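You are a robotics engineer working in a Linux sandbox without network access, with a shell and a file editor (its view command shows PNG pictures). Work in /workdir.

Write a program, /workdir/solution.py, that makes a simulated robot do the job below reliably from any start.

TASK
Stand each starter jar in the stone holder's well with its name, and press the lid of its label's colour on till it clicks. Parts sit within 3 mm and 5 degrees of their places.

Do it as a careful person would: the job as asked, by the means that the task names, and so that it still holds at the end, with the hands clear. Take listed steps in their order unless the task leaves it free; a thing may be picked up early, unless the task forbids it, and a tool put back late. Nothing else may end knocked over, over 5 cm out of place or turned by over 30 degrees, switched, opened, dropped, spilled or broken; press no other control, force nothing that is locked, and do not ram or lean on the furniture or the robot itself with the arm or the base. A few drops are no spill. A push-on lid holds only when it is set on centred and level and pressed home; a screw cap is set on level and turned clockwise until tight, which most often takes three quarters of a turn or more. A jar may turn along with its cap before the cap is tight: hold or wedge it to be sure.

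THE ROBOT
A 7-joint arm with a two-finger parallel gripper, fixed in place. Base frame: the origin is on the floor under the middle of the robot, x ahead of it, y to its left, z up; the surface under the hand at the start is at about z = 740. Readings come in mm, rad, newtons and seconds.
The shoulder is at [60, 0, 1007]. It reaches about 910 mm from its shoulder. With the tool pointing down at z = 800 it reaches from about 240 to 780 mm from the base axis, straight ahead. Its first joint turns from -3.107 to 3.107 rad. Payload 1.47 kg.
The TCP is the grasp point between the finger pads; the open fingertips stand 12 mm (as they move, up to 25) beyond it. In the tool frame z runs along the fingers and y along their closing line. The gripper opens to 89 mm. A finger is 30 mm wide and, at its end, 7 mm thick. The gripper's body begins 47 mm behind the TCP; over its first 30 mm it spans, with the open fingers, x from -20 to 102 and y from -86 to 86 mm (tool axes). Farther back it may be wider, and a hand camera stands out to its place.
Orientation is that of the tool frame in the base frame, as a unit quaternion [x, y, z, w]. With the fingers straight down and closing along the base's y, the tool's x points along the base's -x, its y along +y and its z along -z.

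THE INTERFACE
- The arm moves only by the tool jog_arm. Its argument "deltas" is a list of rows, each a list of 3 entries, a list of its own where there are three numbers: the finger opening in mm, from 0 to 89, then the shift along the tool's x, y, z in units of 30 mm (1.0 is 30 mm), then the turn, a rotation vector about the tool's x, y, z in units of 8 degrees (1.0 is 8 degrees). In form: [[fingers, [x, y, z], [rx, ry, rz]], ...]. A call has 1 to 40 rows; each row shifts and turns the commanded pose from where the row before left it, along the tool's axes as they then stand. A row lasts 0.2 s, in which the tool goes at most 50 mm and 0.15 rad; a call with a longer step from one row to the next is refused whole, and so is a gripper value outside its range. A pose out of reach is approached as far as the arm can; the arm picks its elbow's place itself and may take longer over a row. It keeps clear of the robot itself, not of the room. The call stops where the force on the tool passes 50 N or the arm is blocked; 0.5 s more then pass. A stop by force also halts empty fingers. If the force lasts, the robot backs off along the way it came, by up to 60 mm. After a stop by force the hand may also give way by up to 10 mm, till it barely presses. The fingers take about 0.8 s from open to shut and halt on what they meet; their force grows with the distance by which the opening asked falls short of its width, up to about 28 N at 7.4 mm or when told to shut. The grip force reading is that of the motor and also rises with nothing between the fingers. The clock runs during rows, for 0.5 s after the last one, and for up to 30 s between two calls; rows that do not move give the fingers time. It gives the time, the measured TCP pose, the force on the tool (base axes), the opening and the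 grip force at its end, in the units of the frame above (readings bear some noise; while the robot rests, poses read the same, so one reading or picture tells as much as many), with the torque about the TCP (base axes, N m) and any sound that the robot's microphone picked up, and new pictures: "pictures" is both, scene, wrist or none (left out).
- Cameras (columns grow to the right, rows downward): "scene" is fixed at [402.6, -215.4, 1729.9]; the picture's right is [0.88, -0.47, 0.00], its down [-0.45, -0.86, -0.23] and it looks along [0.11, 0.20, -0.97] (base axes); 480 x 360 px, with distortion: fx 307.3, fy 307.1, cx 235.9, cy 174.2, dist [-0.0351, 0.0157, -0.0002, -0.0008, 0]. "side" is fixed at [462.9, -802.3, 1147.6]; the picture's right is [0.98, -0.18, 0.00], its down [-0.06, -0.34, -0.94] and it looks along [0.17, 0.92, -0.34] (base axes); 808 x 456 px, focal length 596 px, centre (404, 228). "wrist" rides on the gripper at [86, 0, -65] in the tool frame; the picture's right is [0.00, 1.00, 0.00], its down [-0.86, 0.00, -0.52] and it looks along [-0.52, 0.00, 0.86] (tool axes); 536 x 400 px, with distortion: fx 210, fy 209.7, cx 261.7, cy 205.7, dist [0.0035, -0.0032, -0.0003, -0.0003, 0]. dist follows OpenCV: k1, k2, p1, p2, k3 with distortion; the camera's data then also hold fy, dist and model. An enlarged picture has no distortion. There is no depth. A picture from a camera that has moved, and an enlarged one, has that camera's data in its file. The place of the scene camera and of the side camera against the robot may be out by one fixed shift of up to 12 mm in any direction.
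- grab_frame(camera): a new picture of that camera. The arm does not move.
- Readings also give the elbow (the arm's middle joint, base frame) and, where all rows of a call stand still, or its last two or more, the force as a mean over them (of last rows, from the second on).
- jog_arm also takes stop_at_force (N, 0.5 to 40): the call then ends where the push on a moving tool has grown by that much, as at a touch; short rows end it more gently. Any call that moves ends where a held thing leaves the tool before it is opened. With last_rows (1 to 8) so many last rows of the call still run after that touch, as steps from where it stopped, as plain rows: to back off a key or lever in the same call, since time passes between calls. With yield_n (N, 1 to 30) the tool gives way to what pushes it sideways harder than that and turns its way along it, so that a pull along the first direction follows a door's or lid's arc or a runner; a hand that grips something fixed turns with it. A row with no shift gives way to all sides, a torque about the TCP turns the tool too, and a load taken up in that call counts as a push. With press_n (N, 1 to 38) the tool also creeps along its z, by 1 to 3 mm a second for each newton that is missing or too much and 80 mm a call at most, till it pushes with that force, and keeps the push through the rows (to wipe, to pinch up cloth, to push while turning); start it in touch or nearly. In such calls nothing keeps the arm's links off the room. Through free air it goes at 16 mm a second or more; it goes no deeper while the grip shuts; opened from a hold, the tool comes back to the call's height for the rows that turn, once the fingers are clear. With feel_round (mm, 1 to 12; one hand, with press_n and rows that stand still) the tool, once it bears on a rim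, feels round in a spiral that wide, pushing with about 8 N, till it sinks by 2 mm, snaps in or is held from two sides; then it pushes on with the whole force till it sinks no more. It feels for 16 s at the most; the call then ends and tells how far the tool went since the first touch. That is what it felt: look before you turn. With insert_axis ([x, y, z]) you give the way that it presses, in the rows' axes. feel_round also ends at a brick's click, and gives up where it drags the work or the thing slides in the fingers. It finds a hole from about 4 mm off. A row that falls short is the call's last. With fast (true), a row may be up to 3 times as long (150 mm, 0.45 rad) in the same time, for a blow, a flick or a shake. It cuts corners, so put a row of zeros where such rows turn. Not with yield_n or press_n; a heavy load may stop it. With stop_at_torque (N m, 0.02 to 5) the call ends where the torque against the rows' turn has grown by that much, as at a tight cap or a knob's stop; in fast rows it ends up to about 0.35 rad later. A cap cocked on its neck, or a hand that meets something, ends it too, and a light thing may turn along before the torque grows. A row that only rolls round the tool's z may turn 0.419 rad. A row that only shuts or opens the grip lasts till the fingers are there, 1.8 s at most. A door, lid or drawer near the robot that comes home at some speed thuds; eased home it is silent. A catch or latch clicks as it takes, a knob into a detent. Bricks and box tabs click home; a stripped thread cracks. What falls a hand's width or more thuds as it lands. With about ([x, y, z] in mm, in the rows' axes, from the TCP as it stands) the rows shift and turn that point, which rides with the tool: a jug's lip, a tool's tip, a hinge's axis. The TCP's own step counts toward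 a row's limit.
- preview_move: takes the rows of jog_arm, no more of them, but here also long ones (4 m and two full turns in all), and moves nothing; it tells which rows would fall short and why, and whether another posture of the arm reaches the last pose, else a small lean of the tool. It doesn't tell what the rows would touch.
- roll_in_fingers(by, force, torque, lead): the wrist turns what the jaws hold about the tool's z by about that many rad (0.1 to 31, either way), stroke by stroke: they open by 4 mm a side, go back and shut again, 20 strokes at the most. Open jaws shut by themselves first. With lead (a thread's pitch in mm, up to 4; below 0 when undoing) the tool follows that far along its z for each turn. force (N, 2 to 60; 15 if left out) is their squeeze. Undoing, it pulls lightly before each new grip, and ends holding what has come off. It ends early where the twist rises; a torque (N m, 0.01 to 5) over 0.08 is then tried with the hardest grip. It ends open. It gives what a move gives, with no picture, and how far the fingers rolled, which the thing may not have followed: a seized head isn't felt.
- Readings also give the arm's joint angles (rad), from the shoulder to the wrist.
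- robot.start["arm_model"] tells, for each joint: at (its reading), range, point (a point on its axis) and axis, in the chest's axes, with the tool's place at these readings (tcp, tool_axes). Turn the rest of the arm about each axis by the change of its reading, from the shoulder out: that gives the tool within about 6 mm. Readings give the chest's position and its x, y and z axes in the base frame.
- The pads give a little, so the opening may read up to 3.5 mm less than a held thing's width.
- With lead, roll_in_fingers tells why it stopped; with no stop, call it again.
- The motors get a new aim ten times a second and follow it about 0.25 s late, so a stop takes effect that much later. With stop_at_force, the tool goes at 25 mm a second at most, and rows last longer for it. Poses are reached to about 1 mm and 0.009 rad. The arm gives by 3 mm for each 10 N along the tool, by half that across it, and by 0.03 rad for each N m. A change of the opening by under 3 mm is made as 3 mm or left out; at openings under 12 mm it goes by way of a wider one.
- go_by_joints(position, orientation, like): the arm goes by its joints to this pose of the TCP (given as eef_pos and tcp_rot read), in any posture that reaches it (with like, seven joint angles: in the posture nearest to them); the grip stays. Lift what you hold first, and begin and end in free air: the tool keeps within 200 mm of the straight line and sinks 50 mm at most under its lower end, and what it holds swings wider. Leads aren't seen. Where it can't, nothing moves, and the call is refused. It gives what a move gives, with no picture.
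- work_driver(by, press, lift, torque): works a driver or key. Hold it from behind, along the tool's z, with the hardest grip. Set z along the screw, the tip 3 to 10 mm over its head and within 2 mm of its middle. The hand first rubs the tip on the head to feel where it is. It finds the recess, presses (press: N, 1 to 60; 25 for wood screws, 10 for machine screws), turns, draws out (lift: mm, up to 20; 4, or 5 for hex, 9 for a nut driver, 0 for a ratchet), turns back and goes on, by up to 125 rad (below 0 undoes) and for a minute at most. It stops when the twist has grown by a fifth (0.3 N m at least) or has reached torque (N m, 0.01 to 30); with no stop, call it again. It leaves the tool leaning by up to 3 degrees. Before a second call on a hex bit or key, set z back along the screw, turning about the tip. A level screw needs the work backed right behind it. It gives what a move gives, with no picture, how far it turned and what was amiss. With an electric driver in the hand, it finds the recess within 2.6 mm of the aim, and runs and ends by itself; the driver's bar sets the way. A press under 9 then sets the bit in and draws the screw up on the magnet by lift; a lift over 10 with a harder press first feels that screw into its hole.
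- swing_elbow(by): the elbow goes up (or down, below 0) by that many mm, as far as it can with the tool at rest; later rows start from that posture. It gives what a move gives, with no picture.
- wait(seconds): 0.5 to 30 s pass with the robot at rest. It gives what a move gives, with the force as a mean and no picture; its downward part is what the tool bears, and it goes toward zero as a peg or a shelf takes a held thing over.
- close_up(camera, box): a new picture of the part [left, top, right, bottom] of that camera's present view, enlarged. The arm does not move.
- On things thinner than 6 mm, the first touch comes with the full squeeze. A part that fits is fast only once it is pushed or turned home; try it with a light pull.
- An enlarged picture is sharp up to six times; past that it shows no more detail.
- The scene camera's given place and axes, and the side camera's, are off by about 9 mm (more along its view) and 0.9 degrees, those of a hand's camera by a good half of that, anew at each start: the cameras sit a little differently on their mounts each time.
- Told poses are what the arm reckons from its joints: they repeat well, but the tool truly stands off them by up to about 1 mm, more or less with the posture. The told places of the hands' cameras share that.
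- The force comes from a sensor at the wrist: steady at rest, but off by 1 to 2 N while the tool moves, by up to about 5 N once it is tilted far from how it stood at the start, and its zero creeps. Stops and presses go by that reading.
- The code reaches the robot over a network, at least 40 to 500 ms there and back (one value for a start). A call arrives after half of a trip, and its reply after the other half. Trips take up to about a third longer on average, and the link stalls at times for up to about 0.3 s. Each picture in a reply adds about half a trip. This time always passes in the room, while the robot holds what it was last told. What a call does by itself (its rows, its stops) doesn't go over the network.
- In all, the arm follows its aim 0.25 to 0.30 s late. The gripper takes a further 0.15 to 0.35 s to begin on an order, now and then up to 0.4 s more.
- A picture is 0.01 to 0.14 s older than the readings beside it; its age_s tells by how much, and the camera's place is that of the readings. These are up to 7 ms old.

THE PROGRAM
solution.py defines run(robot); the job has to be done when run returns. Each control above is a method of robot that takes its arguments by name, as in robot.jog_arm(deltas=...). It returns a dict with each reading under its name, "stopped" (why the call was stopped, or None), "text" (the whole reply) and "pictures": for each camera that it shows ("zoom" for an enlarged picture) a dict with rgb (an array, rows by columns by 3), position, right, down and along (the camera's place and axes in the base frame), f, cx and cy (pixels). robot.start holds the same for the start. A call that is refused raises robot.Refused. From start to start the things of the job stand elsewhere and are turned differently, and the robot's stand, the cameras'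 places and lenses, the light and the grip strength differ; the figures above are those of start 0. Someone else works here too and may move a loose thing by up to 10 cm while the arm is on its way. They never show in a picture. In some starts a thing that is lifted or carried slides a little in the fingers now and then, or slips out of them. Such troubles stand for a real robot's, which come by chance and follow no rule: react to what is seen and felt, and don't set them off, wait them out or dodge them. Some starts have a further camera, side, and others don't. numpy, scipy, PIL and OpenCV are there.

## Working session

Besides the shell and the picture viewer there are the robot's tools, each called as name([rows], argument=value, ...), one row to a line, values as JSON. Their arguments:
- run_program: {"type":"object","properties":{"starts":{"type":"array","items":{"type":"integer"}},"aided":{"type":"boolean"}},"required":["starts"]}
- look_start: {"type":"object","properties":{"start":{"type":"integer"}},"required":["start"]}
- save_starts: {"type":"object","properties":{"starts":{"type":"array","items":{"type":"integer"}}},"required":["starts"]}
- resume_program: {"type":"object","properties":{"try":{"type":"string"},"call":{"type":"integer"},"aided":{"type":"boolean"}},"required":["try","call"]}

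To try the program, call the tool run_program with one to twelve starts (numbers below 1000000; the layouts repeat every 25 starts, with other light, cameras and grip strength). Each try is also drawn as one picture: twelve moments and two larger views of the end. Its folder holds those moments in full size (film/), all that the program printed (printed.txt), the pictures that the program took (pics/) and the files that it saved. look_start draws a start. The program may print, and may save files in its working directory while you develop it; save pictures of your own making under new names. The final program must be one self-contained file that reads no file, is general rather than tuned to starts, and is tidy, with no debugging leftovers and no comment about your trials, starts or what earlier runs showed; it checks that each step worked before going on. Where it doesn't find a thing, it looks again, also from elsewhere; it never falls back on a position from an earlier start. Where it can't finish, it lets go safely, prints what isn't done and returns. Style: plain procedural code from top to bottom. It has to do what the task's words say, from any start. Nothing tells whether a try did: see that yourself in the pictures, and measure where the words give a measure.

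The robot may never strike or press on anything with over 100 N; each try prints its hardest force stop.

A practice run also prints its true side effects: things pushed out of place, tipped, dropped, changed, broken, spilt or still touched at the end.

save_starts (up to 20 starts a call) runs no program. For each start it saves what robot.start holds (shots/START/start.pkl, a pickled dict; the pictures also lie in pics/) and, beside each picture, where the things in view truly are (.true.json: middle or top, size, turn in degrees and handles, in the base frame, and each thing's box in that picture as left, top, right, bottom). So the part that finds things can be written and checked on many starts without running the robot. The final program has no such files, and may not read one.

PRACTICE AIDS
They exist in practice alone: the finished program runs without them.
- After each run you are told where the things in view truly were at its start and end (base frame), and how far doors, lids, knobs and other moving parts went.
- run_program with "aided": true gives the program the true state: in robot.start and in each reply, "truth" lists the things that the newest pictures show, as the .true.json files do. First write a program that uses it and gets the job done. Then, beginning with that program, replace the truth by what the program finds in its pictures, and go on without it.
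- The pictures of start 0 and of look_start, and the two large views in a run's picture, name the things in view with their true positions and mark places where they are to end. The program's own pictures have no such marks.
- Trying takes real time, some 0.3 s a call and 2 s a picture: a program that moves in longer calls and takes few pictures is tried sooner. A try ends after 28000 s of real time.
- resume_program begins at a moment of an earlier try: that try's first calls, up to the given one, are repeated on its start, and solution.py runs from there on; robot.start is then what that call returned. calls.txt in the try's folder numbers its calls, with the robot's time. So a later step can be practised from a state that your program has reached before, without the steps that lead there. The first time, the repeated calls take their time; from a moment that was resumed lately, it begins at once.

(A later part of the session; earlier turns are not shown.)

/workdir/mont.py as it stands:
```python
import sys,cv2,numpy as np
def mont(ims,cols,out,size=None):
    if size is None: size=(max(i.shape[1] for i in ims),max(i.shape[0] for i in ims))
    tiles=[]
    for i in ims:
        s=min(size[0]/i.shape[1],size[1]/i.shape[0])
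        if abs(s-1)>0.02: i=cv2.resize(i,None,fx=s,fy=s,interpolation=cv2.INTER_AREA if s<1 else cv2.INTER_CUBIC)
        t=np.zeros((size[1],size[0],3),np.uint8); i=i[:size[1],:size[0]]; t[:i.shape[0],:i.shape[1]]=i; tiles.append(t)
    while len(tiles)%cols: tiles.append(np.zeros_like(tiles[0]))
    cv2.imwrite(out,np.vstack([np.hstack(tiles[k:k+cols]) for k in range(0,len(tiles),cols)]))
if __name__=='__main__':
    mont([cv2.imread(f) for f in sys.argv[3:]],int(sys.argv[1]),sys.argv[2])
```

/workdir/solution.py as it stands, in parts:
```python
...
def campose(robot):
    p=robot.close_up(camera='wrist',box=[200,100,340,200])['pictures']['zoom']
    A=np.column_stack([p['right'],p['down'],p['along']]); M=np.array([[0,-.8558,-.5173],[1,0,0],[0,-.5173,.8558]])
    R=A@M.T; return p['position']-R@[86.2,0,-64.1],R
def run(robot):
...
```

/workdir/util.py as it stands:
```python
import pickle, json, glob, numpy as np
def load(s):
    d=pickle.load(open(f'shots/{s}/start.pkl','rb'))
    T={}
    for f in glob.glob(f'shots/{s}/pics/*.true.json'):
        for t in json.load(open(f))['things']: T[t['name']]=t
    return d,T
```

View /workdir/pics/a.png

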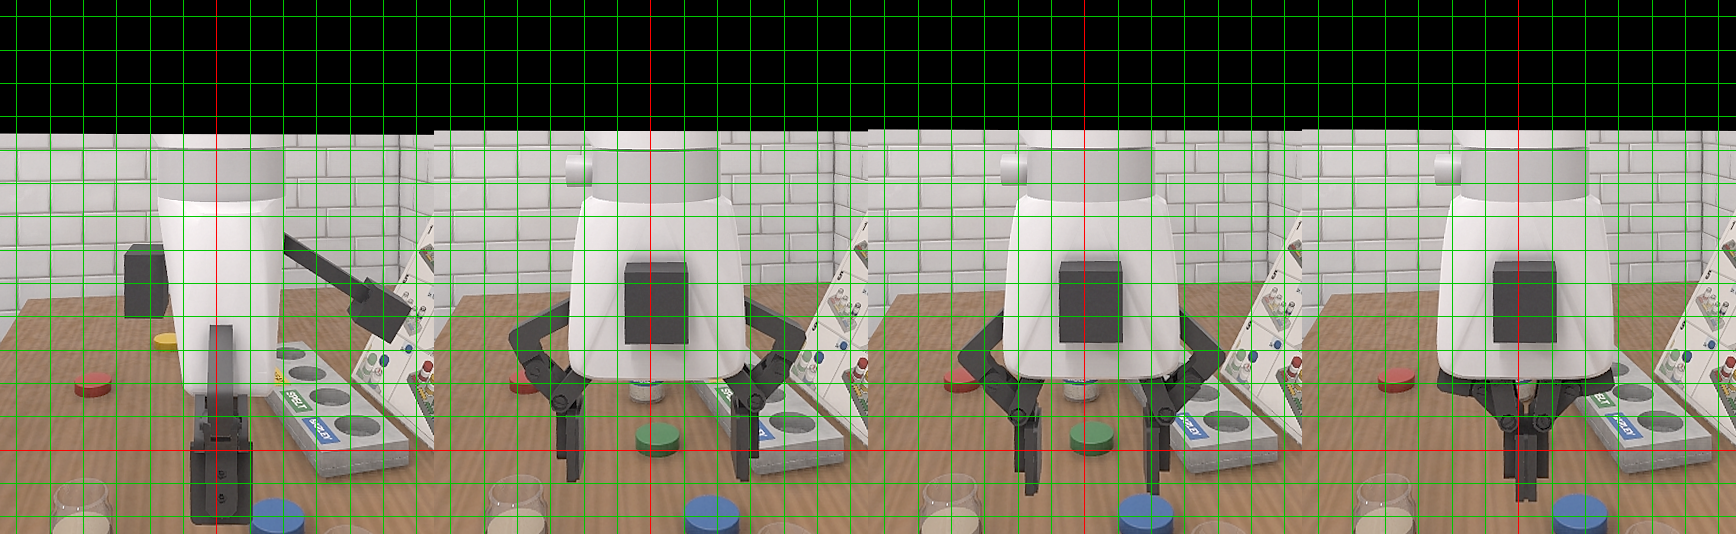

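```bash
mkdir -p /workdir/src; cd /workdir/src; cat > a_head.py <<'E'
"""Stand each starter jar in its well of the stone holder and press its lid on.

Everything is found with the wrist camera, whose mount is calibrated on the holder's labels.
Lengths are in mm and angles in rad. A hand pose is (x, y, z, heading, lean): heading is the
direction in which the camera stands out, lean tips the fingers toward that side.
"""
import itertools
from types import SimpleNamespace

import cv2
import numpy as np
from scipy.ndimage import map_coordinates
from scipy.spatial.transform import Rotation

UP = np.array([0.0, 0.0, 1.0])
COLOURS = ("red", "yellow", "green", "blue")
GRAINS = {"red": "rye", "yellow": "wheat", "green": "spelt", "blue": "barley"}

# The parts. Heights count from a part's underside.
RADIUS = {"jar": 27.2, "lid": 27.5}
HEIGHT = {"jar": 82.0, "lid": 16.0}
BAND_LOW, BAND_HIGH = 26.8, 44.8
DOUGH_RADIUS, DOUGH_HEIGHT = 24.2, 52.5
HOLDER_SIZE = np.array([340.0, 110.0, 32.0])
WELL_PITCH, WELL_OFFSET, WELL_RADIUS, WELL_DEPTH = 82.0, 12.0, 27.8, 24.0
LABEL_OFFSET, LABEL_HALF, LABEL_RISE = -37.0, np.array([31.9, 11.9]), 0.9
LEAFLET_WIDTH, LEAFLET_DEPTH, LEAFLET_HEIGHT, LEAFLET_LEAN = 420.0, 195.0, 265.0, np.radians(30)

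# The robot.
SHOULDER = np.array([60.0, 0.0, 1007.0])
ARM_LENGTH, WRIST_BACK, WRIST_ASIDE = 648.8, 247.0, 76.0
CAMERA_PLACE = np.array([86.3, 0.0, -64.1])
CAMERA_AXES = np.array([[0.0, -0.8558, -0.5173], [1.0, 0.0, 0.0], [0.0, -0.5173, 0.8558]])
WIDE_OPEN = 89.0


class Setback(Exception):
    """A step did not work out; the job goes on from a fresh look."""


def unit(vectors):
    return vectors / np.maximum(np.linalg.norm(vectors, axis=-1, keepdims=True), 1e-9)


def level(angle):
    return np.array([np.cos(angle), np.sin(angle), 0.0])


def turned(angle):
    return np.column_stack([level(angle), level(angle + np.pi / 2), UP])


def wrapped(angle):
    return (angle + np.pi) % (2 * np.pi) - np.pi


def bearing(point):
    return np.arctan2(point[1] - SHOULDER[1], point[0] - SHOULDER[0])


def slant(axis):
    return np.arccos(np.clip(axis[2], -1.0, 1.0))


def tool_axes(pose):
    out, lean = level(pose[3]), pose[4]
    x, z = out * np.cos(lean) + UP * np.sin(lean), out * np.sin(lean) - UP * np.cos(lean)
    return np.column_stack([x, np.cross(z, x), z])


def pose_of(position, axes):
    heading = np.arctan2(axes[0, 1], -axes[1, 1])
    heading = bearing(position) + wrapped(heading - bearing(position))
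    return np.array([*position, heading, np.arctan2(axes[2, 0], -axes[2, 2])])


def shifted(pose, shift):
    return pose + np.r_[shift, 0.0, 0.0]


def title(thing):
    return f"{GRAINS[thing.colour]} jar" if thing.kind == "jar" else f"{thing.colour} lid"


E
cat > b_see.py <<'E'
# ---------------------------------------------------------------- pictures

def make_view(picture, mount):
    """A wrist picture with its calibrated camera, its colour masks and its edge tones."""
    view = SimpleNamespace(picture=picture, size=np.array(picture["rgb"].shape[1::-1]))
    view.told_origin = np.array(picture["position"], float)
    view.told_axes = np.column_stack([picture["right"], picture["down"], picture["along"]])
    view.tool = view.told_axes @ CAMERA_AXES.T
    view.tcp = view.told_origin - view.tool @ CAMERA_PLACE
    set_mount(view, mount)

    image = cv2.GaussianBlur(picture["rgb"].astype(np.float32), (0, 0), 0.7)
    hue, strength, value = cv2.split(cv2.cvtColor(image / 255, cv2.COLOR_RGB2HSV))
    lit = value > 0.14
    view.masks = {
        "red": lit & ((hue < 13) | (hue > 340)) & (strength > 0.33),
        "yellow": lit & (hue > 36) & (hue < 62) & (strength > 0.55),
        "green": lit & (hue > 85) & (hue < 170) & (strength > 0.2),
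        "blue": lit & (hue > 198) & (hue < 240) & (strength > 0.28),
        "pale": (value > 0.35) & (strength < 0.24),
        "wood": lit & (hue > 14) & (hue < 36) & (strength > 0.27),
        "dark": value < 0.22,
    }
    r, g, b = cv2.split(image)
    view.tones = {"red": r + b - 2 * g, "yellow": 1.5 * g - b - 0.5 * r, "green": 2 * g - r - b,
                  "blue": b - r, "bright": (r + g + b) / 2, "dim": -(r + g + b) / 3}
    return view


def set_mount(view, mount):
    view.origin = view.told_origin + view.told_axes @ mount[:3]
    view.axes = view.told_axes @ Rotation.from_rotvec(mount[3:]).as_matrix()


def project(view, points):
    picture = view.picture
    local = (points - view.origin) @ view.axes
    flat = local[..., :2] / np.maximum(local[..., 2:], 1.0)
    if "dist" in picture:
        square = np.minimum((flat ** 2).sum(-1, keepdims=True), 3.0)
        flat = flat * (1 + picture["dist"][0] * square + picture["dist"][1] * square ** 2)
    focal = [picture["f"], picture.get("fy", picture["f"])]
    return flat * focal + [picture["cx"] - 0.5, picture["cy"] - 0.5]


def at_height(view, pixel, z):
    """Where the ray through a pixel meets the height z, or None if it looks too flat."""
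    picture = view.picture
    flat = (np.asarray(pixel) + 0.5 - [picture["cx"], picture["cy"]]) / picture["f"]
    ray = unit(view.axes @ np.r_[flat, 1.0])
    return view.origin + ray * (z - view.origin[2]) / ray[2] if ray[2] < -0.25 else None


def sample(view, mask, points):
    """The mask's values at these points in space; 0 outside of the picture."""
    pixels = np.rint(project(view, points)).astype(int)
    inside = ((pixels >= 0) & (pixels < view.size)).all(-1)
    pixels = np.clip(pixels, 0, view.size - 1)
    return mask[pixels[..., 1], pixels[..., 0]] * inside.astype(np.float32)


def blob_places(view, mask, z):
    """The middles of the mask's blobs, taken to lie at the height z."""
    joined = cv2.morphologyEx(mask.astype(np.uint8), cv2.MORPH_CLOSE, np.ones((3, 3), np.uint8))
    _, _, stats, middles = cv2.connectedComponentsWithStats(joined)
    areas = stats[1:, cv2.CC_STAT_AREA]
    largest = [i for i in np.argsort(-areas)[:25] if areas[i] >= 6]
    places = [at_height(view, middles[1 + i], z) for i in largest]
    return [place for place in places if place is not None]


def blank(view, mask, points):
    """Clears the part of the mask that these points span."""
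    hull = cv2.convexHull(np.clip(project(view, points), -5000, 5000).astype(np.int32))
    cv2.fillConvexPoly(mask, hull, 0)


# ---------------------------------------------------------------- fitting outlines to edges

def find_edges(view, points, outward, tone, reach):
    """Searches across a curve in space for the steepest fall of a tone.

    Returns the edge pixels, their normals scaled to mm per pixel, and which of them count.
    """
    pixels = project(view, points)
    along = unit(np.gradient(pixels, axis=0))
    normals = np.column_stack([-along[:, 1], along[:, 0]])
    normals *= np.sign((normals * (project(view, points + outward) - pixels)).sum(1))[:, None]
    scale = view.picture["f"] / np.linalg.norm(points.mean(0) - view.origin)
    steps = np.arange(-1, 1.001, 0.5 / np.ceil(max(2.5, reach * scale))) * np.ceil(max(2.5, reach * scale))
    lines = pixels[:, None] + steps[:, None] * normals[:, None]
    profile = map_coordinates(view.tones[tone], [lines[..., 1], lines[..., 0]], order=1, cval=np.nan)
    fall = np.nan_to_num(profile[:, :-2] - profile[:, 2:])
    peak, rows = np.clip(fall.argmax(1), 1, fall.shape[1] - 2), np.arange(len(pixels))
    before, top, after = (fall[rows, peak + k] for k in (-1, 0, 1))
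    fine = np.clip(0.5 * (before - after) / np.minimum(before - 2 * top + after, -1e-6), -1, 1)
    edges = pixels + normals * (steps[peak + 1] + 0.5 * fine)[:, None]
    return edges, normals / scale, top > 3.0


def fit_outline(views, outline, guess, spread, reaches):
    """Fits the values that outline(view, values) turns into curves to the edges in the views.

    spread tells how far each value may be from its guess; reaches are the ever narrower search
    widths. Returns the values and, for each curve, the share of it that lies on an edge.
    """
    values, spread = np.array(guess, float), np.array(spread, float)
    for reach in reaches:
        found = [[find_edges(view, *curve, reach) for curve in outline(view, values)] for view in views]
        counts = np.concatenate([good for curves in found for _, _, good in curves])

        def misses(trial):
            return np.concatenate([
                ((project(view, curve[0]) - edges) * normals).sum(1)
                for view, curves in zip(views, found)
                for curve, (edges, normals, _) in zip(outline(view, trial), curves)])

        now = misses(values)
        slopes = np.column_stack([(misses(values + 1e-3 * step) - now) * 1e3 for step in np.diag(spread)])
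        change, soft = np.zeros(len(values)), max(0.25, reach / 4)
        for _ in range(6):
            weights = counts / (1 + ((now + slopes @ change) / soft) ** 2) / (3 * soft) ** 2
            change = -np.linalg.solve(slopes.T @ (weights[:, None] * slopes) + np.eye(len(values)),
                                      slopes.T @ (weights * now) + (values - guess) / spread)
        values = values + change * spread
    close = counts & (np.abs(misses(values)) < 0.6)
    ends = np.cumsum([len(good) for curves in found for _, _, good in curves])
    return values, np.array([part.mean() for part in np.split(close, ends[:-1])])


# ---------------------------------------------------------------- the holder and the leaflet

def on_holder(holder, local):
    """Points of the holder's top, given from its middle. A holder is (x, y, top, yaw)."""
    return holder[:3] + np.asarray(local, float) @ turned(holder[3]).T


def slot_x(slot):
    return (slot - 1.5) * WELL_PITCH


def well_top(job, colour):
    return on_holder(job.holder, [slot_x(job.slots.index(colour)), WELL_OFFSET, 0.0])


def holder_corners(holder):
    return on_holder(holder, np.array(list(itertools.product((-0.5, 0.5), (-0.5, 0.5), (-1, 0)))) * HOLDER_SIZE)


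def holder_outline(holder, slots, colours, wells):
    """The edges of these colours' labels, and perhaps of their wells."""
    curves, axes = [], turned(holder[3])
    run = np.linspace(-0.8, 0.8, 9)[:, None]
    ring = np.array([level(angle) for angle in np.linspace(0, 2 * np.pi, 29, endpoint=False)])
    for colour in colours:
        x = slot_x(slots.index(colour))
        for side in np.array([[1, 0], [-1, 0], [0, 1], [0, -1]]):
            flat = (side + run * side[::-1]) * LABEL_HALF + [x, LABEL_OFFSET]
            local = np.column_stack([flat, np.full(len(flat), LABEL_RISE)])
            curves.append((on_holder(holder, local), axes[:, :2] @ side, colour))
        if wells:
            curves.append((on_holder(holder, ring * WELL_RADIUS + [x, WELL_OFFSET, 0]), ring @ axes.T, "dim"))
    return curves


def spot_holder(views, top):
    """Looks for four coloured labels in a row on pale stone. Returns the holder and their order."""
    patch = np.array([[x, y, 0] for x in (-26, -13, 0, 13, 26) for y in (-8, 8)])
    labels = np.array([patch + [slot_x(slot), LABEL_OFFSET, 0] for slot in range(4)])
    stone = np.array([[slot_x(gap - 0.5), y, 0] for gap in range(5) for y in (-37, -12, 12, 40)])
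    best = (0.5, None, None)
    for view in views:
        places = [(colour, place) for colour in COLOURS for place in blob_places(view, view.masks[colour], top)]
        for (colour, first), (other, second) in itertools.permutations(places, 2):
            apart = np.linalg.norm(second - first) / WELL_PITCH
            gaps = int(round(apart))
            if colour == other or gaps not in (2, 3) or abs(apart / gaps - 1) > 0.07:
                continue
            yaw = np.arctan2(*(second - first)[1::-1])
            for slot in range(4 - gaps):
                middle = (first + second) / 2 - turned(yaw) @ [slot_x(slot + gaps / 2), LABEL_OFFSET, 0]
                holder = np.r_[middle, yaw]
                cover = np.array([sample(view, view.masks[c], on_holder(holder, labels)).mean(1) for c in COLOURS])
                slots = [COLOURS[i] for i in cover.argmax(0)]
                score = cover.max(0).mean() * sample(view, view.masks["pale"], on_holder(holder, stone)).mean()
                if len(set(slots)) == 4 and score > best[0]:
                    best = (score, holder, slots)
    return best[1:]


def calibrate(job, views):
    """Fits the camera's mount and the holder together. Returns the share of edges that agree."""
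    def outline(view, values, wells):
        set_mount(view, values[:6])
        return holder_outline(values[6:], job.slots, COLOURS, wells)

    spread = [6, 6, 6, 0.01, 0.01, 0.01, 20, 20, 8, 0.1]
    values, _ = fit_outline(views, lambda view, trial: outline(view, trial, False),
                            np.r_[job.mount, job.holder], spread, (11, 8, 5, 3))
    values, shares = fit_outline(views, lambda view, trial: outline(view, trial, True), values, spread, (2, 1.2))
    job.mount, job.holder, job.table = values[:6], values[6:], values[8] - HOLDER_SIZE[2]
    for view in views:
        set_mount(view, job.mount)
    return shares.mean()


def measure_holder(job, view, colours):
    """The holder as this view shows it round these colours' wells, or None if it isn't there."""
    holder, shares = fit_outline([view], lambda _, trial: holder_outline(trial, job.slots, colours, True),
                                 job.holder, [3, 3, 0.3, 0.02], (4, 2, 1.2))
    return holder if shares.mean() > 0.25 else None


def on_leaflet(leaflets, table, across, up):
    """Points on the faces of leaflets (x, y, yaw), which are given by the middles of their feet."""
    x, y, yaw = (np.asarray(leaflets)[..., k, None] for k in range(3))
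    back = up * np.sin(LEAFLET_LEAN)
    return np.stack([x + back * np.cos(yaw) - across * np.sin(yaw), y + back * np.sin(yaw) + across * np.cos(yaw),
                     table + up * np.cos(LEAFLET_LEAN) + 0 * x], axis=-1)


def leaflet_corners(job):
    length = LEAFLET_HEIGHT / np.cos(LEAFLET_LEAN)
    return on_leaflet(job.leaflet, job.table, np.array([-0.5, 0.5, 0.5, -0.5]) * LEAFLET_WIDTH,
                      np.array([0, 0, length, length]))


def spot_leaflet(job, views):
    """Finds the leaning leaflet by its pale border against the table; None if there is none."""
    def border(inset):
        half, rise = LEAFLET_WIDTH / 2 - inset, np.array([25.0, 60.0, 95.0, 130.0])
        across = np.r_[np.linspace(-190, 190, 12), np.full(4, -half), np.full(4, half)]
        return across, np.r_[np.full(12, inset), rise, rise]

    pale = [view.masks["pale"].astype(np.uint8) for view in views]
    for view, mask in zip(views, pale):
        blank(view, mask, holder_corners(job.holder))
    ranges = (np.arange(600, 1050, 16.0), np.arange(-500, 501, 24.0), np.radians(np.arange(-45, 46, 5.0)))
    for inset, step in ((14, 5.0), (7, 2.0), (4, 1.0)):
        trials = np.stack(np.meshgrid(*ranges), -1).reshape(-1, 3)
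        inner, outer = (on_leaflet(trials, job.table, *border(side * inset)) for side in (1, -1))
        scores = sum((sample(view, mask, inner) * sample(view, view.masks["wood"], outer)).mean(1)
                     for view, mask in zip(views, pale))
        best = trials[scores >= 0.98 * scores.max()].mean(0) if inset < 14 else trials[scores.argmax()]
        near = np.arange(-5, 6) * step
        ranges = (best[0] + near, best[1] + 1.5 * near, best[2] + near / 250)
    return best if scores.max() > 0.5 else None


# ---------------------------------------------------------------- jars and lids

def on_round(view, bases, axes, spots):
    """Points (height, radius, angle from the side that faces the camera) of round things."""
    bases, axes = np.asarray(bases)[..., None, :], np.asarray(axes)[..., None, :]
    toward = view.origin - bases
    front = unit(toward - (toward * axes).sum(-1, keepdims=True) * axes)
    height, radius, angle = (spots[:, k, None] for k in range(3))
    return bases + height * axes + radius * (np.cos(angle) * front + np.sin(angle) * np.cross(axes, front))


def arc(height, radius, start, end, count):
    return np.column_stack([np.full(count, height), np.full(count, radius), np.radians(np.linspace(start, end, count))])


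def likeness(view, mask, kind, bases, axes):
    """How well a colour mask fits a jar's band or a lid at each of these poses; 1 at best."""
    if kind == "lid":
        inside = np.vstack([arc(15, 24.5, 90, 270, 9), arc(15, 14, 0, 300, 6), arc(2.5, 25.5, -80, 80, 7)])
        outside = [arc(16, 31.5, 90, 270, 11), arc(0, 31.5, -80, 80, 9)]
    else:
        inside = np.vstack([arc(height, 27.2, -55, 55, 11) for height in (29.5, 36, 42)])
        outside = [arc(BAND_LOW - 5, 28.5, -50, 50, 9), arc(BAND_HIGH + 5, 26, -50, 50, 9),
                   arc(DOUGH_HEIGHT, 14, 0, 300, 6)]
    shares = [sample(view, mask, on_round(view, bases, axes, spots)).mean(-1) for spots in [inside] + outside]
    return shares[0] - sum(shares[1:]) / 2


def round_outline(view, kind, colour, base, axis, dough, facing):
    """The edges of a lid, or of a jar's band and dough; facing is half the angle of the visible side."""
    def curve(spots, step, tone):
        points = on_round(view, base, axis, spots)
        return points, on_round(view, base, axis, spots + step) - points, tone

    if kind == "lid":
        return [curve(arc(15.5, 27.2, facing + 8, 352 - facing, 48), [0, 1, 0], colour),
                curve(arc(0.5, 27.4, 5 - facing, facing - 5, 32), [0, 1, 0], colour)]
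    curves = [curve(arc(dough, DOUGH_RADIUS, 0, 352, 44), [0, 1, 0], "bright")]
    if facing > 40:
        curves += [curve(arc(BAND_LOW, RADIUS["jar"], 8 - facing, facing - 8, 36), [-1, 0, 0], colour),
                   curve(arc(BAND_HIGH, RADIUS["jar"], 8 - facing, facing - 8, 36), [1, 0, 0], colour)]
    return curves


def measure(view, thing, frame, spread):
    """Fits a jar or lid to the view, from its known pose. Returns whether the edges agree.

    spread tells how far it may have shifted along and tipped about the frame's axes.
    """
    toward = view.origin - thing.base
    aside = np.linalg.norm(np.cross(toward, thing.axis))
    facing = max(10.0, np.degrees(np.arccos(min(1.0, RADIUS[thing.kind] / max(aside, 1.0)))))
    middle = thing.base + thing.axis * HEIGHT[thing.kind] / 2

    def placed(values):
        axis = Rotation.from_rotvec(frame @ values[3:6]).apply(thing.axis)
        return middle + frame @ values[:3] - axis * HEIGHT[thing.kind] / 2, axis, thing.dough + values[6]

    values, shares = fit_outline(
        [view], lambda _, trial: round_outline(view, thing.kind, thing.colour, *placed(trial), facing),
        np.zeros(7), np.r_[spread, thing.dough_doubt], (4, 2.5, 1.5, 0.9))
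    thing.fit = shares
    if shares.mean() < 0.45:
        return False
    thing.base, thing.axis, thing.dough = placed(values)
    return True


def loose_mask(job, view, colour):
    """Where the view shows this colour apart from the holder's label and the leaflet."""
    mask = view.masks[colour].astype(np.uint8)
    corners = np.array([[-1, -1], [-1, 1], [1, 1], [1, -1]]) * (LABEL_HALF + 2)
    corners = corners + [slot_x(job.slots.index(colour)), LABEL_OFFSET]
    blank(view, mask, on_holder(job.holder, np.column_stack([corners, np.zeros(4)])))
    if job.leaflet is not None:
        blank(view, mask, leaflet_corners(job))
    return mask


def ground(job, points):
    """The height of what lies under these points: the holder's top or the table."""
    local = (points - job.holder[:3]) @ turned(job.holder[3])
    return np.where((np.abs(local[..., :2]) < HOLDER_SIZE[:2] / 2).all(-1), job.holder[2], job.table)


def spot_upright(job, views, thing):
    """Looks for the thing standing anywhere in the views. Returns its likeness and its base."""
    masks = [loose_mask(job, view, thing.colour) for view in views]
    other = job.things["lid" if thing.kind == "jar" else "jar", thing.colour]
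    if thing.kind == "jar" and other.base is not None:
        for view, mask in zip(views, masks):
            hull = np.vstack([arc(0, 31, 0, 340, 18), arc(17, 31, 0, 340, 18)])
            blank(view, mask, on_round(view, other.base, other.axis, hull))
    steps = np.arange(-32, 33, 2.0) if thing.kind == "jar" else np.arange(-12, 13, 1.5)
    grid = np.array([[x, y, 0] for x in steps for y in steps])
    best = (0.0, None)
    for view, mask in zip(views, masks):
        for place in blob_places(view, mask, job.table + (36 if thing.kind == "jar" else 11))[:8]:
            bases = place + grid
            bases[:, 2] = ground(job, bases)
            scores = likeness(view, mask, thing.kind, bases, UP)
            base = bases[scores >= scores.max() - 0.03].mean(0)
            each = sorted(likeness(v, m, thing.kind, base, UP) for v, m in zip(views, masks))
            score = (3 * scores.max() + each[-2:][0]) / 4
            if score > best[0]:
                best = (score, base)
    return best


E
cat > c_move.py <<'E'
# ---------------------------------------------------------------- room for the hand

def tip_length(opening):
    """How far the fingertips stand beyond the TCP; they swing forward as they close."""
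    return np.sqrt(55.0 ** 2 - (opening / 2 - 9.0) ** 2) - 29.9


def box_points(xs, ys, zs):
    lines = [np.linspace(low, high, 2 + int(abs(high - low) // 16)) for low, high in (xs, ys, zs)]
    return np.stack(np.meshgrid(*lines), -1).reshape(-1, 3)


def hand_points(opening):
    """Points that fill the hand, in the tool frame: fingers, knuckles, body, camera, wrist."""
    tip, half = tip_length(opening), opening / 2
    finger = np.vstack([box_points((-15, 15), (half, half + 7), (tip - 12, tip)),
                        box_points((-15, 15), (half, half + 14), (tip - 35, tip - 14)),
                        box_points((-14, 14), (half, half + 20), (tip - 50, tip - 38)),
                        box_points((-8, 8), (half + 15, half + 46), (tip - 95, tip - 68))])
    return np.vstack([finger, finger * [1, -1, 1], box_points((-22, 28), (-53, 53), (-80, -47)),
                      box_points((-38, 38), (-50, 50), (-200, -95)), box_points((-60, -35), (-20, 20), (-125, -75)),
                      box_points((72, 108), (-16, 16), (-100, -52)), box_points((-48, 48), (-48, 48), (-300, -215))])


def beyond(*excesses):
    """The distance from a solid, given how far points lie outside of each of its bounds."""
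    excesses = np.array(excesses)
    return np.linalg.norm(np.maximum(excesses, 0), axis=0) + np.minimum(excesses.max(0), 0)


def clearance(job, points, apart_from=()):
    """The least distance of these points from the holder, the leaflet and the jars and lids."""
    local = (points - job.holder[:3]) @ turned(job.holder[3])
    gaps = [beyond(np.abs(local[:, 0]) - HOLDER_SIZE[0] / 2, np.abs(local[:, 1]) - HOLDER_SIZE[1] / 2, local[:, 2])]
    if job.leaflet is not None:
        back, across, up = ((points - np.r_[job.leaflet[:2], job.table]) @ turned(job.leaflet[2])).T
        face = np.maximum(up * np.sin(LEAFLET_LEAN) - back * np.cos(LEAFLET_LEAN), up - LEAFLET_HEIGHT)
        gaps.append(beyond(face, np.abs(across) - LEAFLET_WIDTH / 2, back - LEAFLET_DEPTH) - 5)
    for thing in job.things.values():
        if thing.base is not None and thing is not job.held and not any(thing is other for other in apart_from):
            offsets = points - thing.base - thing.axis * HEIGHT[thing.kind] / 2
            along = offsets @ thing.axis
            aside = np.linalg.norm(offsets - along[:, None] * thing.axis, axis=1)
            gaps.append(beyond(aside - RADIUS[thing.kind], np.abs(along) - HEIGHT[thing.kind] / 2))
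    return min(gap.min() for gap in gaps)


def room(job, pose, local, apart_from=()):
    """The clearance of the tool's points at a pose; all but the fingers keep off the table too."""
    points = pose[:3] + local @ tool_axes(pose).T
    return min(clearance(job, points, apart_from), points[local[:, 2] < -45, 2].min() - job.table)


def reach_left(pose):
    """How far the arm is from being stretched, folded up or at the end of its roll."""
    axis = tool_axes(pose)[:, 2]
    to_wrist = pose[:3] - WRIST_BACK * axis - SHOULDER
    span = np.hypot(to_wrist @ axis, np.linalg.norm(np.cross(to_wrist, axis)) - WRIST_ASIDE)
    roll = np.radians(140) - abs(pose[3] - bearing(pose))
    return min(ARM_LENGTH - span, span - 230, np.linalg.norm(to_wrist[:2]) - 200, 200 * roll)


def between(start, end, count):
    return start + np.linspace(0, 1, count + 1)[:, None] * (end - start)


def steps_needed(start, end, shift, turn):
    change = end - start
    return int(np.ceil(max(np.linalg.norm(change[:3]) / shift, np.linalg.norm(change[3:]) / turn, 1e-6)))


def load_points(job):
    """Points round the underside and the top of the held thing, in the tool frame."""
    side = np.array([0.0, 1.0, 0.0])
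    front = unit(np.cross(side, job.held.axis_in_hand))
    ring = np.array([np.cos(a) * front + np.sin(a) * side for a in np.radians(np.arange(0, 360, 30))])
    ring = np.vstack([ring * RADIUS[job.held.kind], np.zeros(3)]) + job.held.base_in_hand
    return np.vstack([ring, ring + job.held.axis_in_hand * HEIGHT[job.held.kind]])


def find_route(job, goal):
    """The lowest way up, across and down to the goal that keeps clear of everything."""
    start = job.pose
    local = hand_points(job.reading["opening"])
    if job.held is not None:
        local = np.vstack([local, load_points(job)])
    aside = np.cross(unit((goal - start)[:3] * [1, 1, 0]), UP)
    inward = -level(bearing((start + goal) / 2))
    for margin in (14.0, 8.0):
        for height in np.arange(min(start[2], goal[2]), 1150, 12.0):
            first, last = (np.r_[pose[:2], max(pose[2], height), pose[3:]] for pose in (start, goal))
            for swerve in (0 * UP, 70 * aside, -70 * aside, 130 * inward):
                route = [first, shifted((first + last) / 2, swerve), last]
                poses = np.vstack([between(a, b, steps_needed(a, b, 15, 0.12)) for a, b in zip(route, route[1:])])
                if all(reach_left(pose) > 0 and room(job, pose, local) > margin for pose in poses):
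                    return route + [goal]
    raise Setback("there is no clear way for the hand")


# ---------------------------------------------------------------- moving and looking

def take_reading(job, reading):
    job.reading = reading
    job.pose = pose_of(np.array(reading["eef_pos"], float), Rotation.from_quat(reading["tcp_rot"]).as_matrix())
    return reading


def rows_through(job, poses):
    """The rows of jog_arm that lead from the present pose through these."""
    position, axes = job.pose[:3], Rotation.from_quat(job.reading["tcp_rot"]).as_matrix()
    rows = []
    for pose in poses:
        turn = np.degrees(Rotation.from_matrix(axes.T @ tool_axes(pose)).as_rotvec())
        rows.append([job.grip, (axes.T @ (pose[:3] - position) / 30).tolist(), (turn / 8).tolist()])
        position, axes = pose[:3], tool_axes(pose)
    return rows


def jog(job, rows, **options):
    """Runs the rows and returns why they were stopped, if they were."""
    for start in range(0, len(rows), 40):
        reading = take_reading(job, job.robot.jog_arm(deltas=rows[start:start + 40], **options))
        if job.held is not None and not is_holding(job):
            job.held.base, job.held = None, None
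            raise Setback("the part slipped out of the fingers")
        if reading["stopped"]:
            return reading["stopped"]
    return None


def is_holding(job):
    return job.reading["opening"] > 42 and "left the" not in str(job.reading["stopped"])


def move(job, *goals):
    """Moves through the goals in free air; a load is started and stopped gently."""
    poses, start = [], job.pose
    for goal in goals:
        count = steps_needed(start, goal, *((42, 0.12) if job.held is None else (24, 0.09)))
        shares = np.linspace(0, 1, count + 1)[1:]
        if count > 1:
            shares = np.r_[0.35, np.arange(1, count), count - 0.35, count] / count
        if count > 1 or np.abs((goal - start) * [1, 1, 1, 100, 100]).max() > 0.5 or goal is goals[-1]:
            poses += list(start + shares[:, None] * (goal - start))
        start = goal
    stopped = jog(job, rows_through(job, poses))
    if stopped:
        raise Setback(f"the hand was stopped on its way ({stopped})")


def travel(job, goal):
    move(job, *find_route(job, goal))


def feel_to(job, goal, force):
    """Moves slowly to the goal. Returns whether a touch ended the move."""
    poses = between(job.pose, goal, steps_needed(job.pose, goal, 4, 0.02))[1:]
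    return jog(job, rows_through(job, poses), stop_at_force=force) is not None


def set_fingers(job, opening):
    job.grip = float(opening)
    jog(job, [[job.grip, [0, 0, 0], [0, 0, 0]]] * 2)


def look(job, points=None):
    """A wrist picture, enlarged round these points if there are any."""
    if points is None:
        return make_view(job.robot.grab_frame(camera="wrist")["pictures"]["wrist"], job.mount)
    camera = SimpleNamespace(picture=job.lens, told_axes=tool_axes(job.pose) @ CAMERA_AXES,
                             told_origin=job.pose[:3] + tool_axes(job.pose) @ CAMERA_PLACE)
    set_mount(camera, job.mount)
    size = np.array(job.lens["rgb"].shape[1::-1])
    pixels = project(camera, points)
    low = np.clip(pixels.min(0) - 8, 0, size - 100)
    high = np.clip(pixels.max(0) + 8, low + 100, size)
    reply = job.robot.close_up(camera="wrist", box=[int(edge) for edge in (*low, *high)])
    return make_view(reply["pictures"]["zoom"], job.mount)


def around(point, across, up):
    """The corners of a box that stands on this point."""
    return point + np.array(list(itertools.product((-across, across), (-across, across), (0, up))))


E
cat > ../dev_survey.py <<'E'
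def run(robot):
    import pickle
    job = SimpleNamespace(robot=robot, grip=WIDE_OPEN, held=None, mount=np.zeros(6), table=740., lens=robot.start['pictures']['wrist'])
    take_reading(job, robot.start)
    out=[]; 
    poses=[]
    for az,r,z,lean in ((-30,480,320,40),(0,480,320,40),(30,480,320,40),(25,400,290,10),(-25,400,290,10)):
        a=np.radians(az); poses.append(np.r_[SHOULDER[:2]+r*level(a)[:2],740+z,a,np.radians(lean)])
    p=poses[0]
    r=robot.go_by_joints(position=p[:3].tolist(),orientation=Rotation.from_matrix(tool_axes(p)).as_quat().tolist(),like=[p[3],-0.4,0,2.3,0,0.8,0])
    take_reading(job,r); print(r['t'],r['joint angles'],r['stopped'])
    for p in poses:
        move(job,p); out.append(look(job).picture); print(job.pose.round(2),job.reading['joint angles'])
    tr=robot.grab_frame(camera='scene').get('truth')
    pickle.dump((out,tr),open('survey.pkl','wb'))
E
cd ..; cat src/a_head.py src/b_see.py src/c_move.py dev_survey.py > solution.py
```

```text
(no output)
```

run_program(starts=[3,10], aided=true)

```text
start 3: the program ran to its end; ended at 14 s after 12 calls; force stops 0; side effects: none; picture: runs/006_start3/film.png
truly, at the start (base frame, mm): jar holder middle [653.0, 251.0, 756.0], turned -92.0 degrees; rye starter jar middle [516.0, 70.0, 781.0], turned -82.0 degrees; wheat starter jar middle [688.0, 15.0, 781.0], turned -98.0 degrees; spelt starter jar middle [492.0, 270.0, 781.0], turned -66.0 degrees; barley starter jar middle [467.0, 548.0, 781.0], turned 68.0 degrees; red lid middle [565.0, 535.0, 748.0], turned -61.0 degrees; yellow lid middle [434.0, 374.0, 748.0], turned 116.0 degrees; green lid middle [858.0, -32.0, 748.0], turned -139.0 degrees; blue lid middle [398.0, 43.0, 748.0], turned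 -172.0 degrees
truly, at the end (base frame, mm): jar holder middle [653.0, 251.0, 756.0], turned -92.0 degrees; rye starter jar middle [516.0, 70.0, 781.0], turned -82.0 degrees; wheat starter jar middle [688.0, 15.0, 781.0], turned -98.0 degrees; spelt starter jar middle [492.0, 270.0, 781.0], turned -66.0 degrees; barley starter jar middle [467.0, 548.0, 781.0], turned 68.0 degrees; red lid middle [565.0, 535.0, 748.0], turned -61.0 degrees; yellow lid middle [434.0, 374.0, 748.0], turned 116.0 degrees; green lid middle [858.0, -32.0, 748.0], turned -139.0 degrees; blue lid middle [398.0, 43.0, 748.0], turned -172.0 degrees
3.2 [-0.143, -0.457, -0.375, 2.484, -0.389, 0.408, 0.281] None
[ 4.7480e+02 -2.3950e+02  1.0599e+03 -5.2000e-01  7.0000e-01] [-0.145, -0.463, -0.374, 2.487, -0.389, 0.41, 0.284]
[ 5.4120e+02 -2.0000e-01  1.0612e+03 -0.0000e+00  7.0000e-01] [0.216, -0.438, -0.216, 2.491, -0.229, 0.386, 0.171]
[4.7590e+02 2.4020e+02 1.0612e+03 5.2000e-01 7.0000e-01] [0.62, -0.435, -0.096, 2.498, -0.091, 0.375, 0.07]
[4.2260e+02 1.6890e+02 1.0301e+03 4.4000e-01 1.8000e-01] [0.579, -0.408, -0.124, 2.304, -0.063, 1.068, 0.051]
[ 4.2280e+02 -1.6980e+02  1.0304e+03 -4.4000e-01  1.8000e-01] [0.119, -0.459, -0.469, 2.295, -0.251, 1.094, 0.208]

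start 10: the program ran to its end; ended at 16 s after 12 calls; force stops 0; side effects: none; picture: runs/006_start10/film.png
truly, at the start (base frame, mm): jar holder middle [716.0, -63.0, 756.0], turned -89.0 degrees; rye starter jar middle [678.0, -586.0, 781.0], turned -111.0 degrees; wheat starter jar middle [470.0, -287.0, 781.0], turned 48.0 degrees; spelt starter jar middle [582.0, 33.0, 781.0], turned 78.0 degrees; barley starter jar middle [608.0, 164.0, 781.0], turned -132.0 degrees; red lid middle [603.0, -204.0, 748.0], turned -81.0 degrees; yellow lid middle [830.0, 93.0, 748.0], turned -171.0 degrees; green lid middle [584.0, -383.0, 748.0], turned 65.0 degrees; blue lid middle [554.0, -71.0, 748.0], turned -28.0 degrees
truly, at the end (base frame, mm): jar holder middle [716.0, -63.0, 756.0], turned -89.0 degrees; rye starter jar middle [678.0, -586.0, 781.0], turned -111.0 degrees; wheat starter jar middle [470.0, -287.0, 781.0], turned 48.0 degrees; spelt starter jar middle [582.0, 33.0, 781.0], turned 78.0 degrees; barley starter jar middle [608.0, 164.0, 781.0], turned -132.0 degrees; red lid middle [603.0, -204.0, 748.0], turned -81.0 degrees; yellow lid middle [830.0, 93.0, 748.0], turned -171.0 degrees; green lid middle [584.0, -383.0, 748.0], turned 65.0 degrees; blue lid middle [554.0, -71.0, 748.0], turned -28.0 degrees
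3.5 [-0.155, -0.457, -0.363, 2.484, -0.37, 0.41, 0.269] None
[ 4.7570e+02 -2.4020e+02  1.0603e+03 -5.2000e-01  6.9000e-01] [-0.157, -0.457, -0.363, 2.484, -0.37, 0.41, 0.271]
[ 5.4030e+02  2.0000e-01  1.0587e+03 -0.0000e+00  7.0000e-01] [0.23, -0.44, -0.229, 2.499, -0.255, 0.377, 0.19]
[4.7530e+02 2.4000e+02 1.0599e+03 5.3000e-01 6.9000e-01] [0.606, -0.433, -0.082, 2.494, -0.084, 0.386, 0.059]
[4.2280e+02 1.6900e+02 1.0296e+03 4.4000e-01 1.7000e-01] [0.567, -0.407, -0.113, 2.304, -0.054, 1.066, 0.047]
[ 4.2210e+02 -1.7020e+02  1.0301e+03 -4.4000e-01  1.8000e-01] [0.134, -0.464, -0.487, 2.297, -0.253, 1.096, 0.209]
```

```bash
cd /workdir; cat > t_survey.py <<'E'
import sys,pickle,time
exec(open('src/a_head.py').read()+open('src/b_see.py').read())
from util import load
from mont import mont
np.set_printoptions(precision=1,suppress=True,linewidth=170)
ims=[]
for run in sys.argv[1:]:
    s=int(run.split('start')[1].strip('/')); T=load(s%25)[1]
    pics,tr=pickle.load(open(run+'/survey.pkl','rb'))
    t=time.time()
    job=SimpleNamespace(mount=np.zeros(6))
    views=[make_view(p,job.mount) for p in pics]
    job.holder,job.slots=spot_holder(views,772.)
    h0=job.holder.copy()
    q=calibrate(job,views)
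    job.leaflet=spot_leaflet(job,views)
    lt=[x for x in tr if x['name']=='leaflet']
    print(s,h0,job.holder[:3]-T['jar holder']['centre']-[0,0,16],round(q,2),job.mount*[1,1,1,1e3,1e3,1e3],job.leaflet*[1,1,57.3],[(x['centre'][:2]-75*level(np.radians(x['yaw']+90))[:2],x['yaw']+90) for x in lt])
    job.things={(k,c):SimpleNamespace(kind=k,colour=c,base=None,axis=UP) for k in('lid','jar') for c in COLOURS}
    o=''
    for th in job.things.values():
        sc,th.base=spot_upright(job,views,th)
        n=th.colour+' lid' if th.kind=='lid' else GRAINS[th.colour]+' starter jar'
        o+=f' {th.kind[0]}{th.colour[0]} {sc:.2f}/{np.linalg.norm(th.base[:2]-T[n]["centre"][:2]):.0f}'
    print('   ',o,round(time.time()-t,1))
    for v in views:
        im=v.picture['rgb'][...,::-1].copy()
        cv2.polylines(im,[project(v,leaflet_corners(job)).astype(np.int32)],True,(255,0,255),1)
        for c,col in zip(COLOURS,[(0,0,255),(0,255,255),(0,255,0),(255,0,0)]): im[v.masks[c]]=col
        ims.append(im)
mont(ims[:10],4,'pics/a.png',(480,360))
E
python3 t_survey.py runs/006_*
```

```text
10 [717.5 -66.8 772.   -1.5] [ 0.7  2.2 -1.8] 0.68 [-2.   1.1  4.1 -9.5 -7.2  5.7] [ 823.5 -257.    -8.6] []
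     lr 1.00/3 ly 1.00/4 lg 1.00/1 lb 1.00/2 jr 0.55/3 jy 0.73/1 jg 0.40/1 jb 0.60/1 1.0
3 [654.4 250.9 772.   -1.6] [ 0.5  0.5 -2.5] 0.52 [ 0.3 -0.2  0.9 -1.  -0.1 -3.2] [753.6 266.9   0.7] []
     lr 0.78/3 ly 1.00/2 lg 1.00/2 lb 1.00/1 jr 0.39/1 jy 0.86/2 jg 0.58/1 jb 0.55/2 1.0
```

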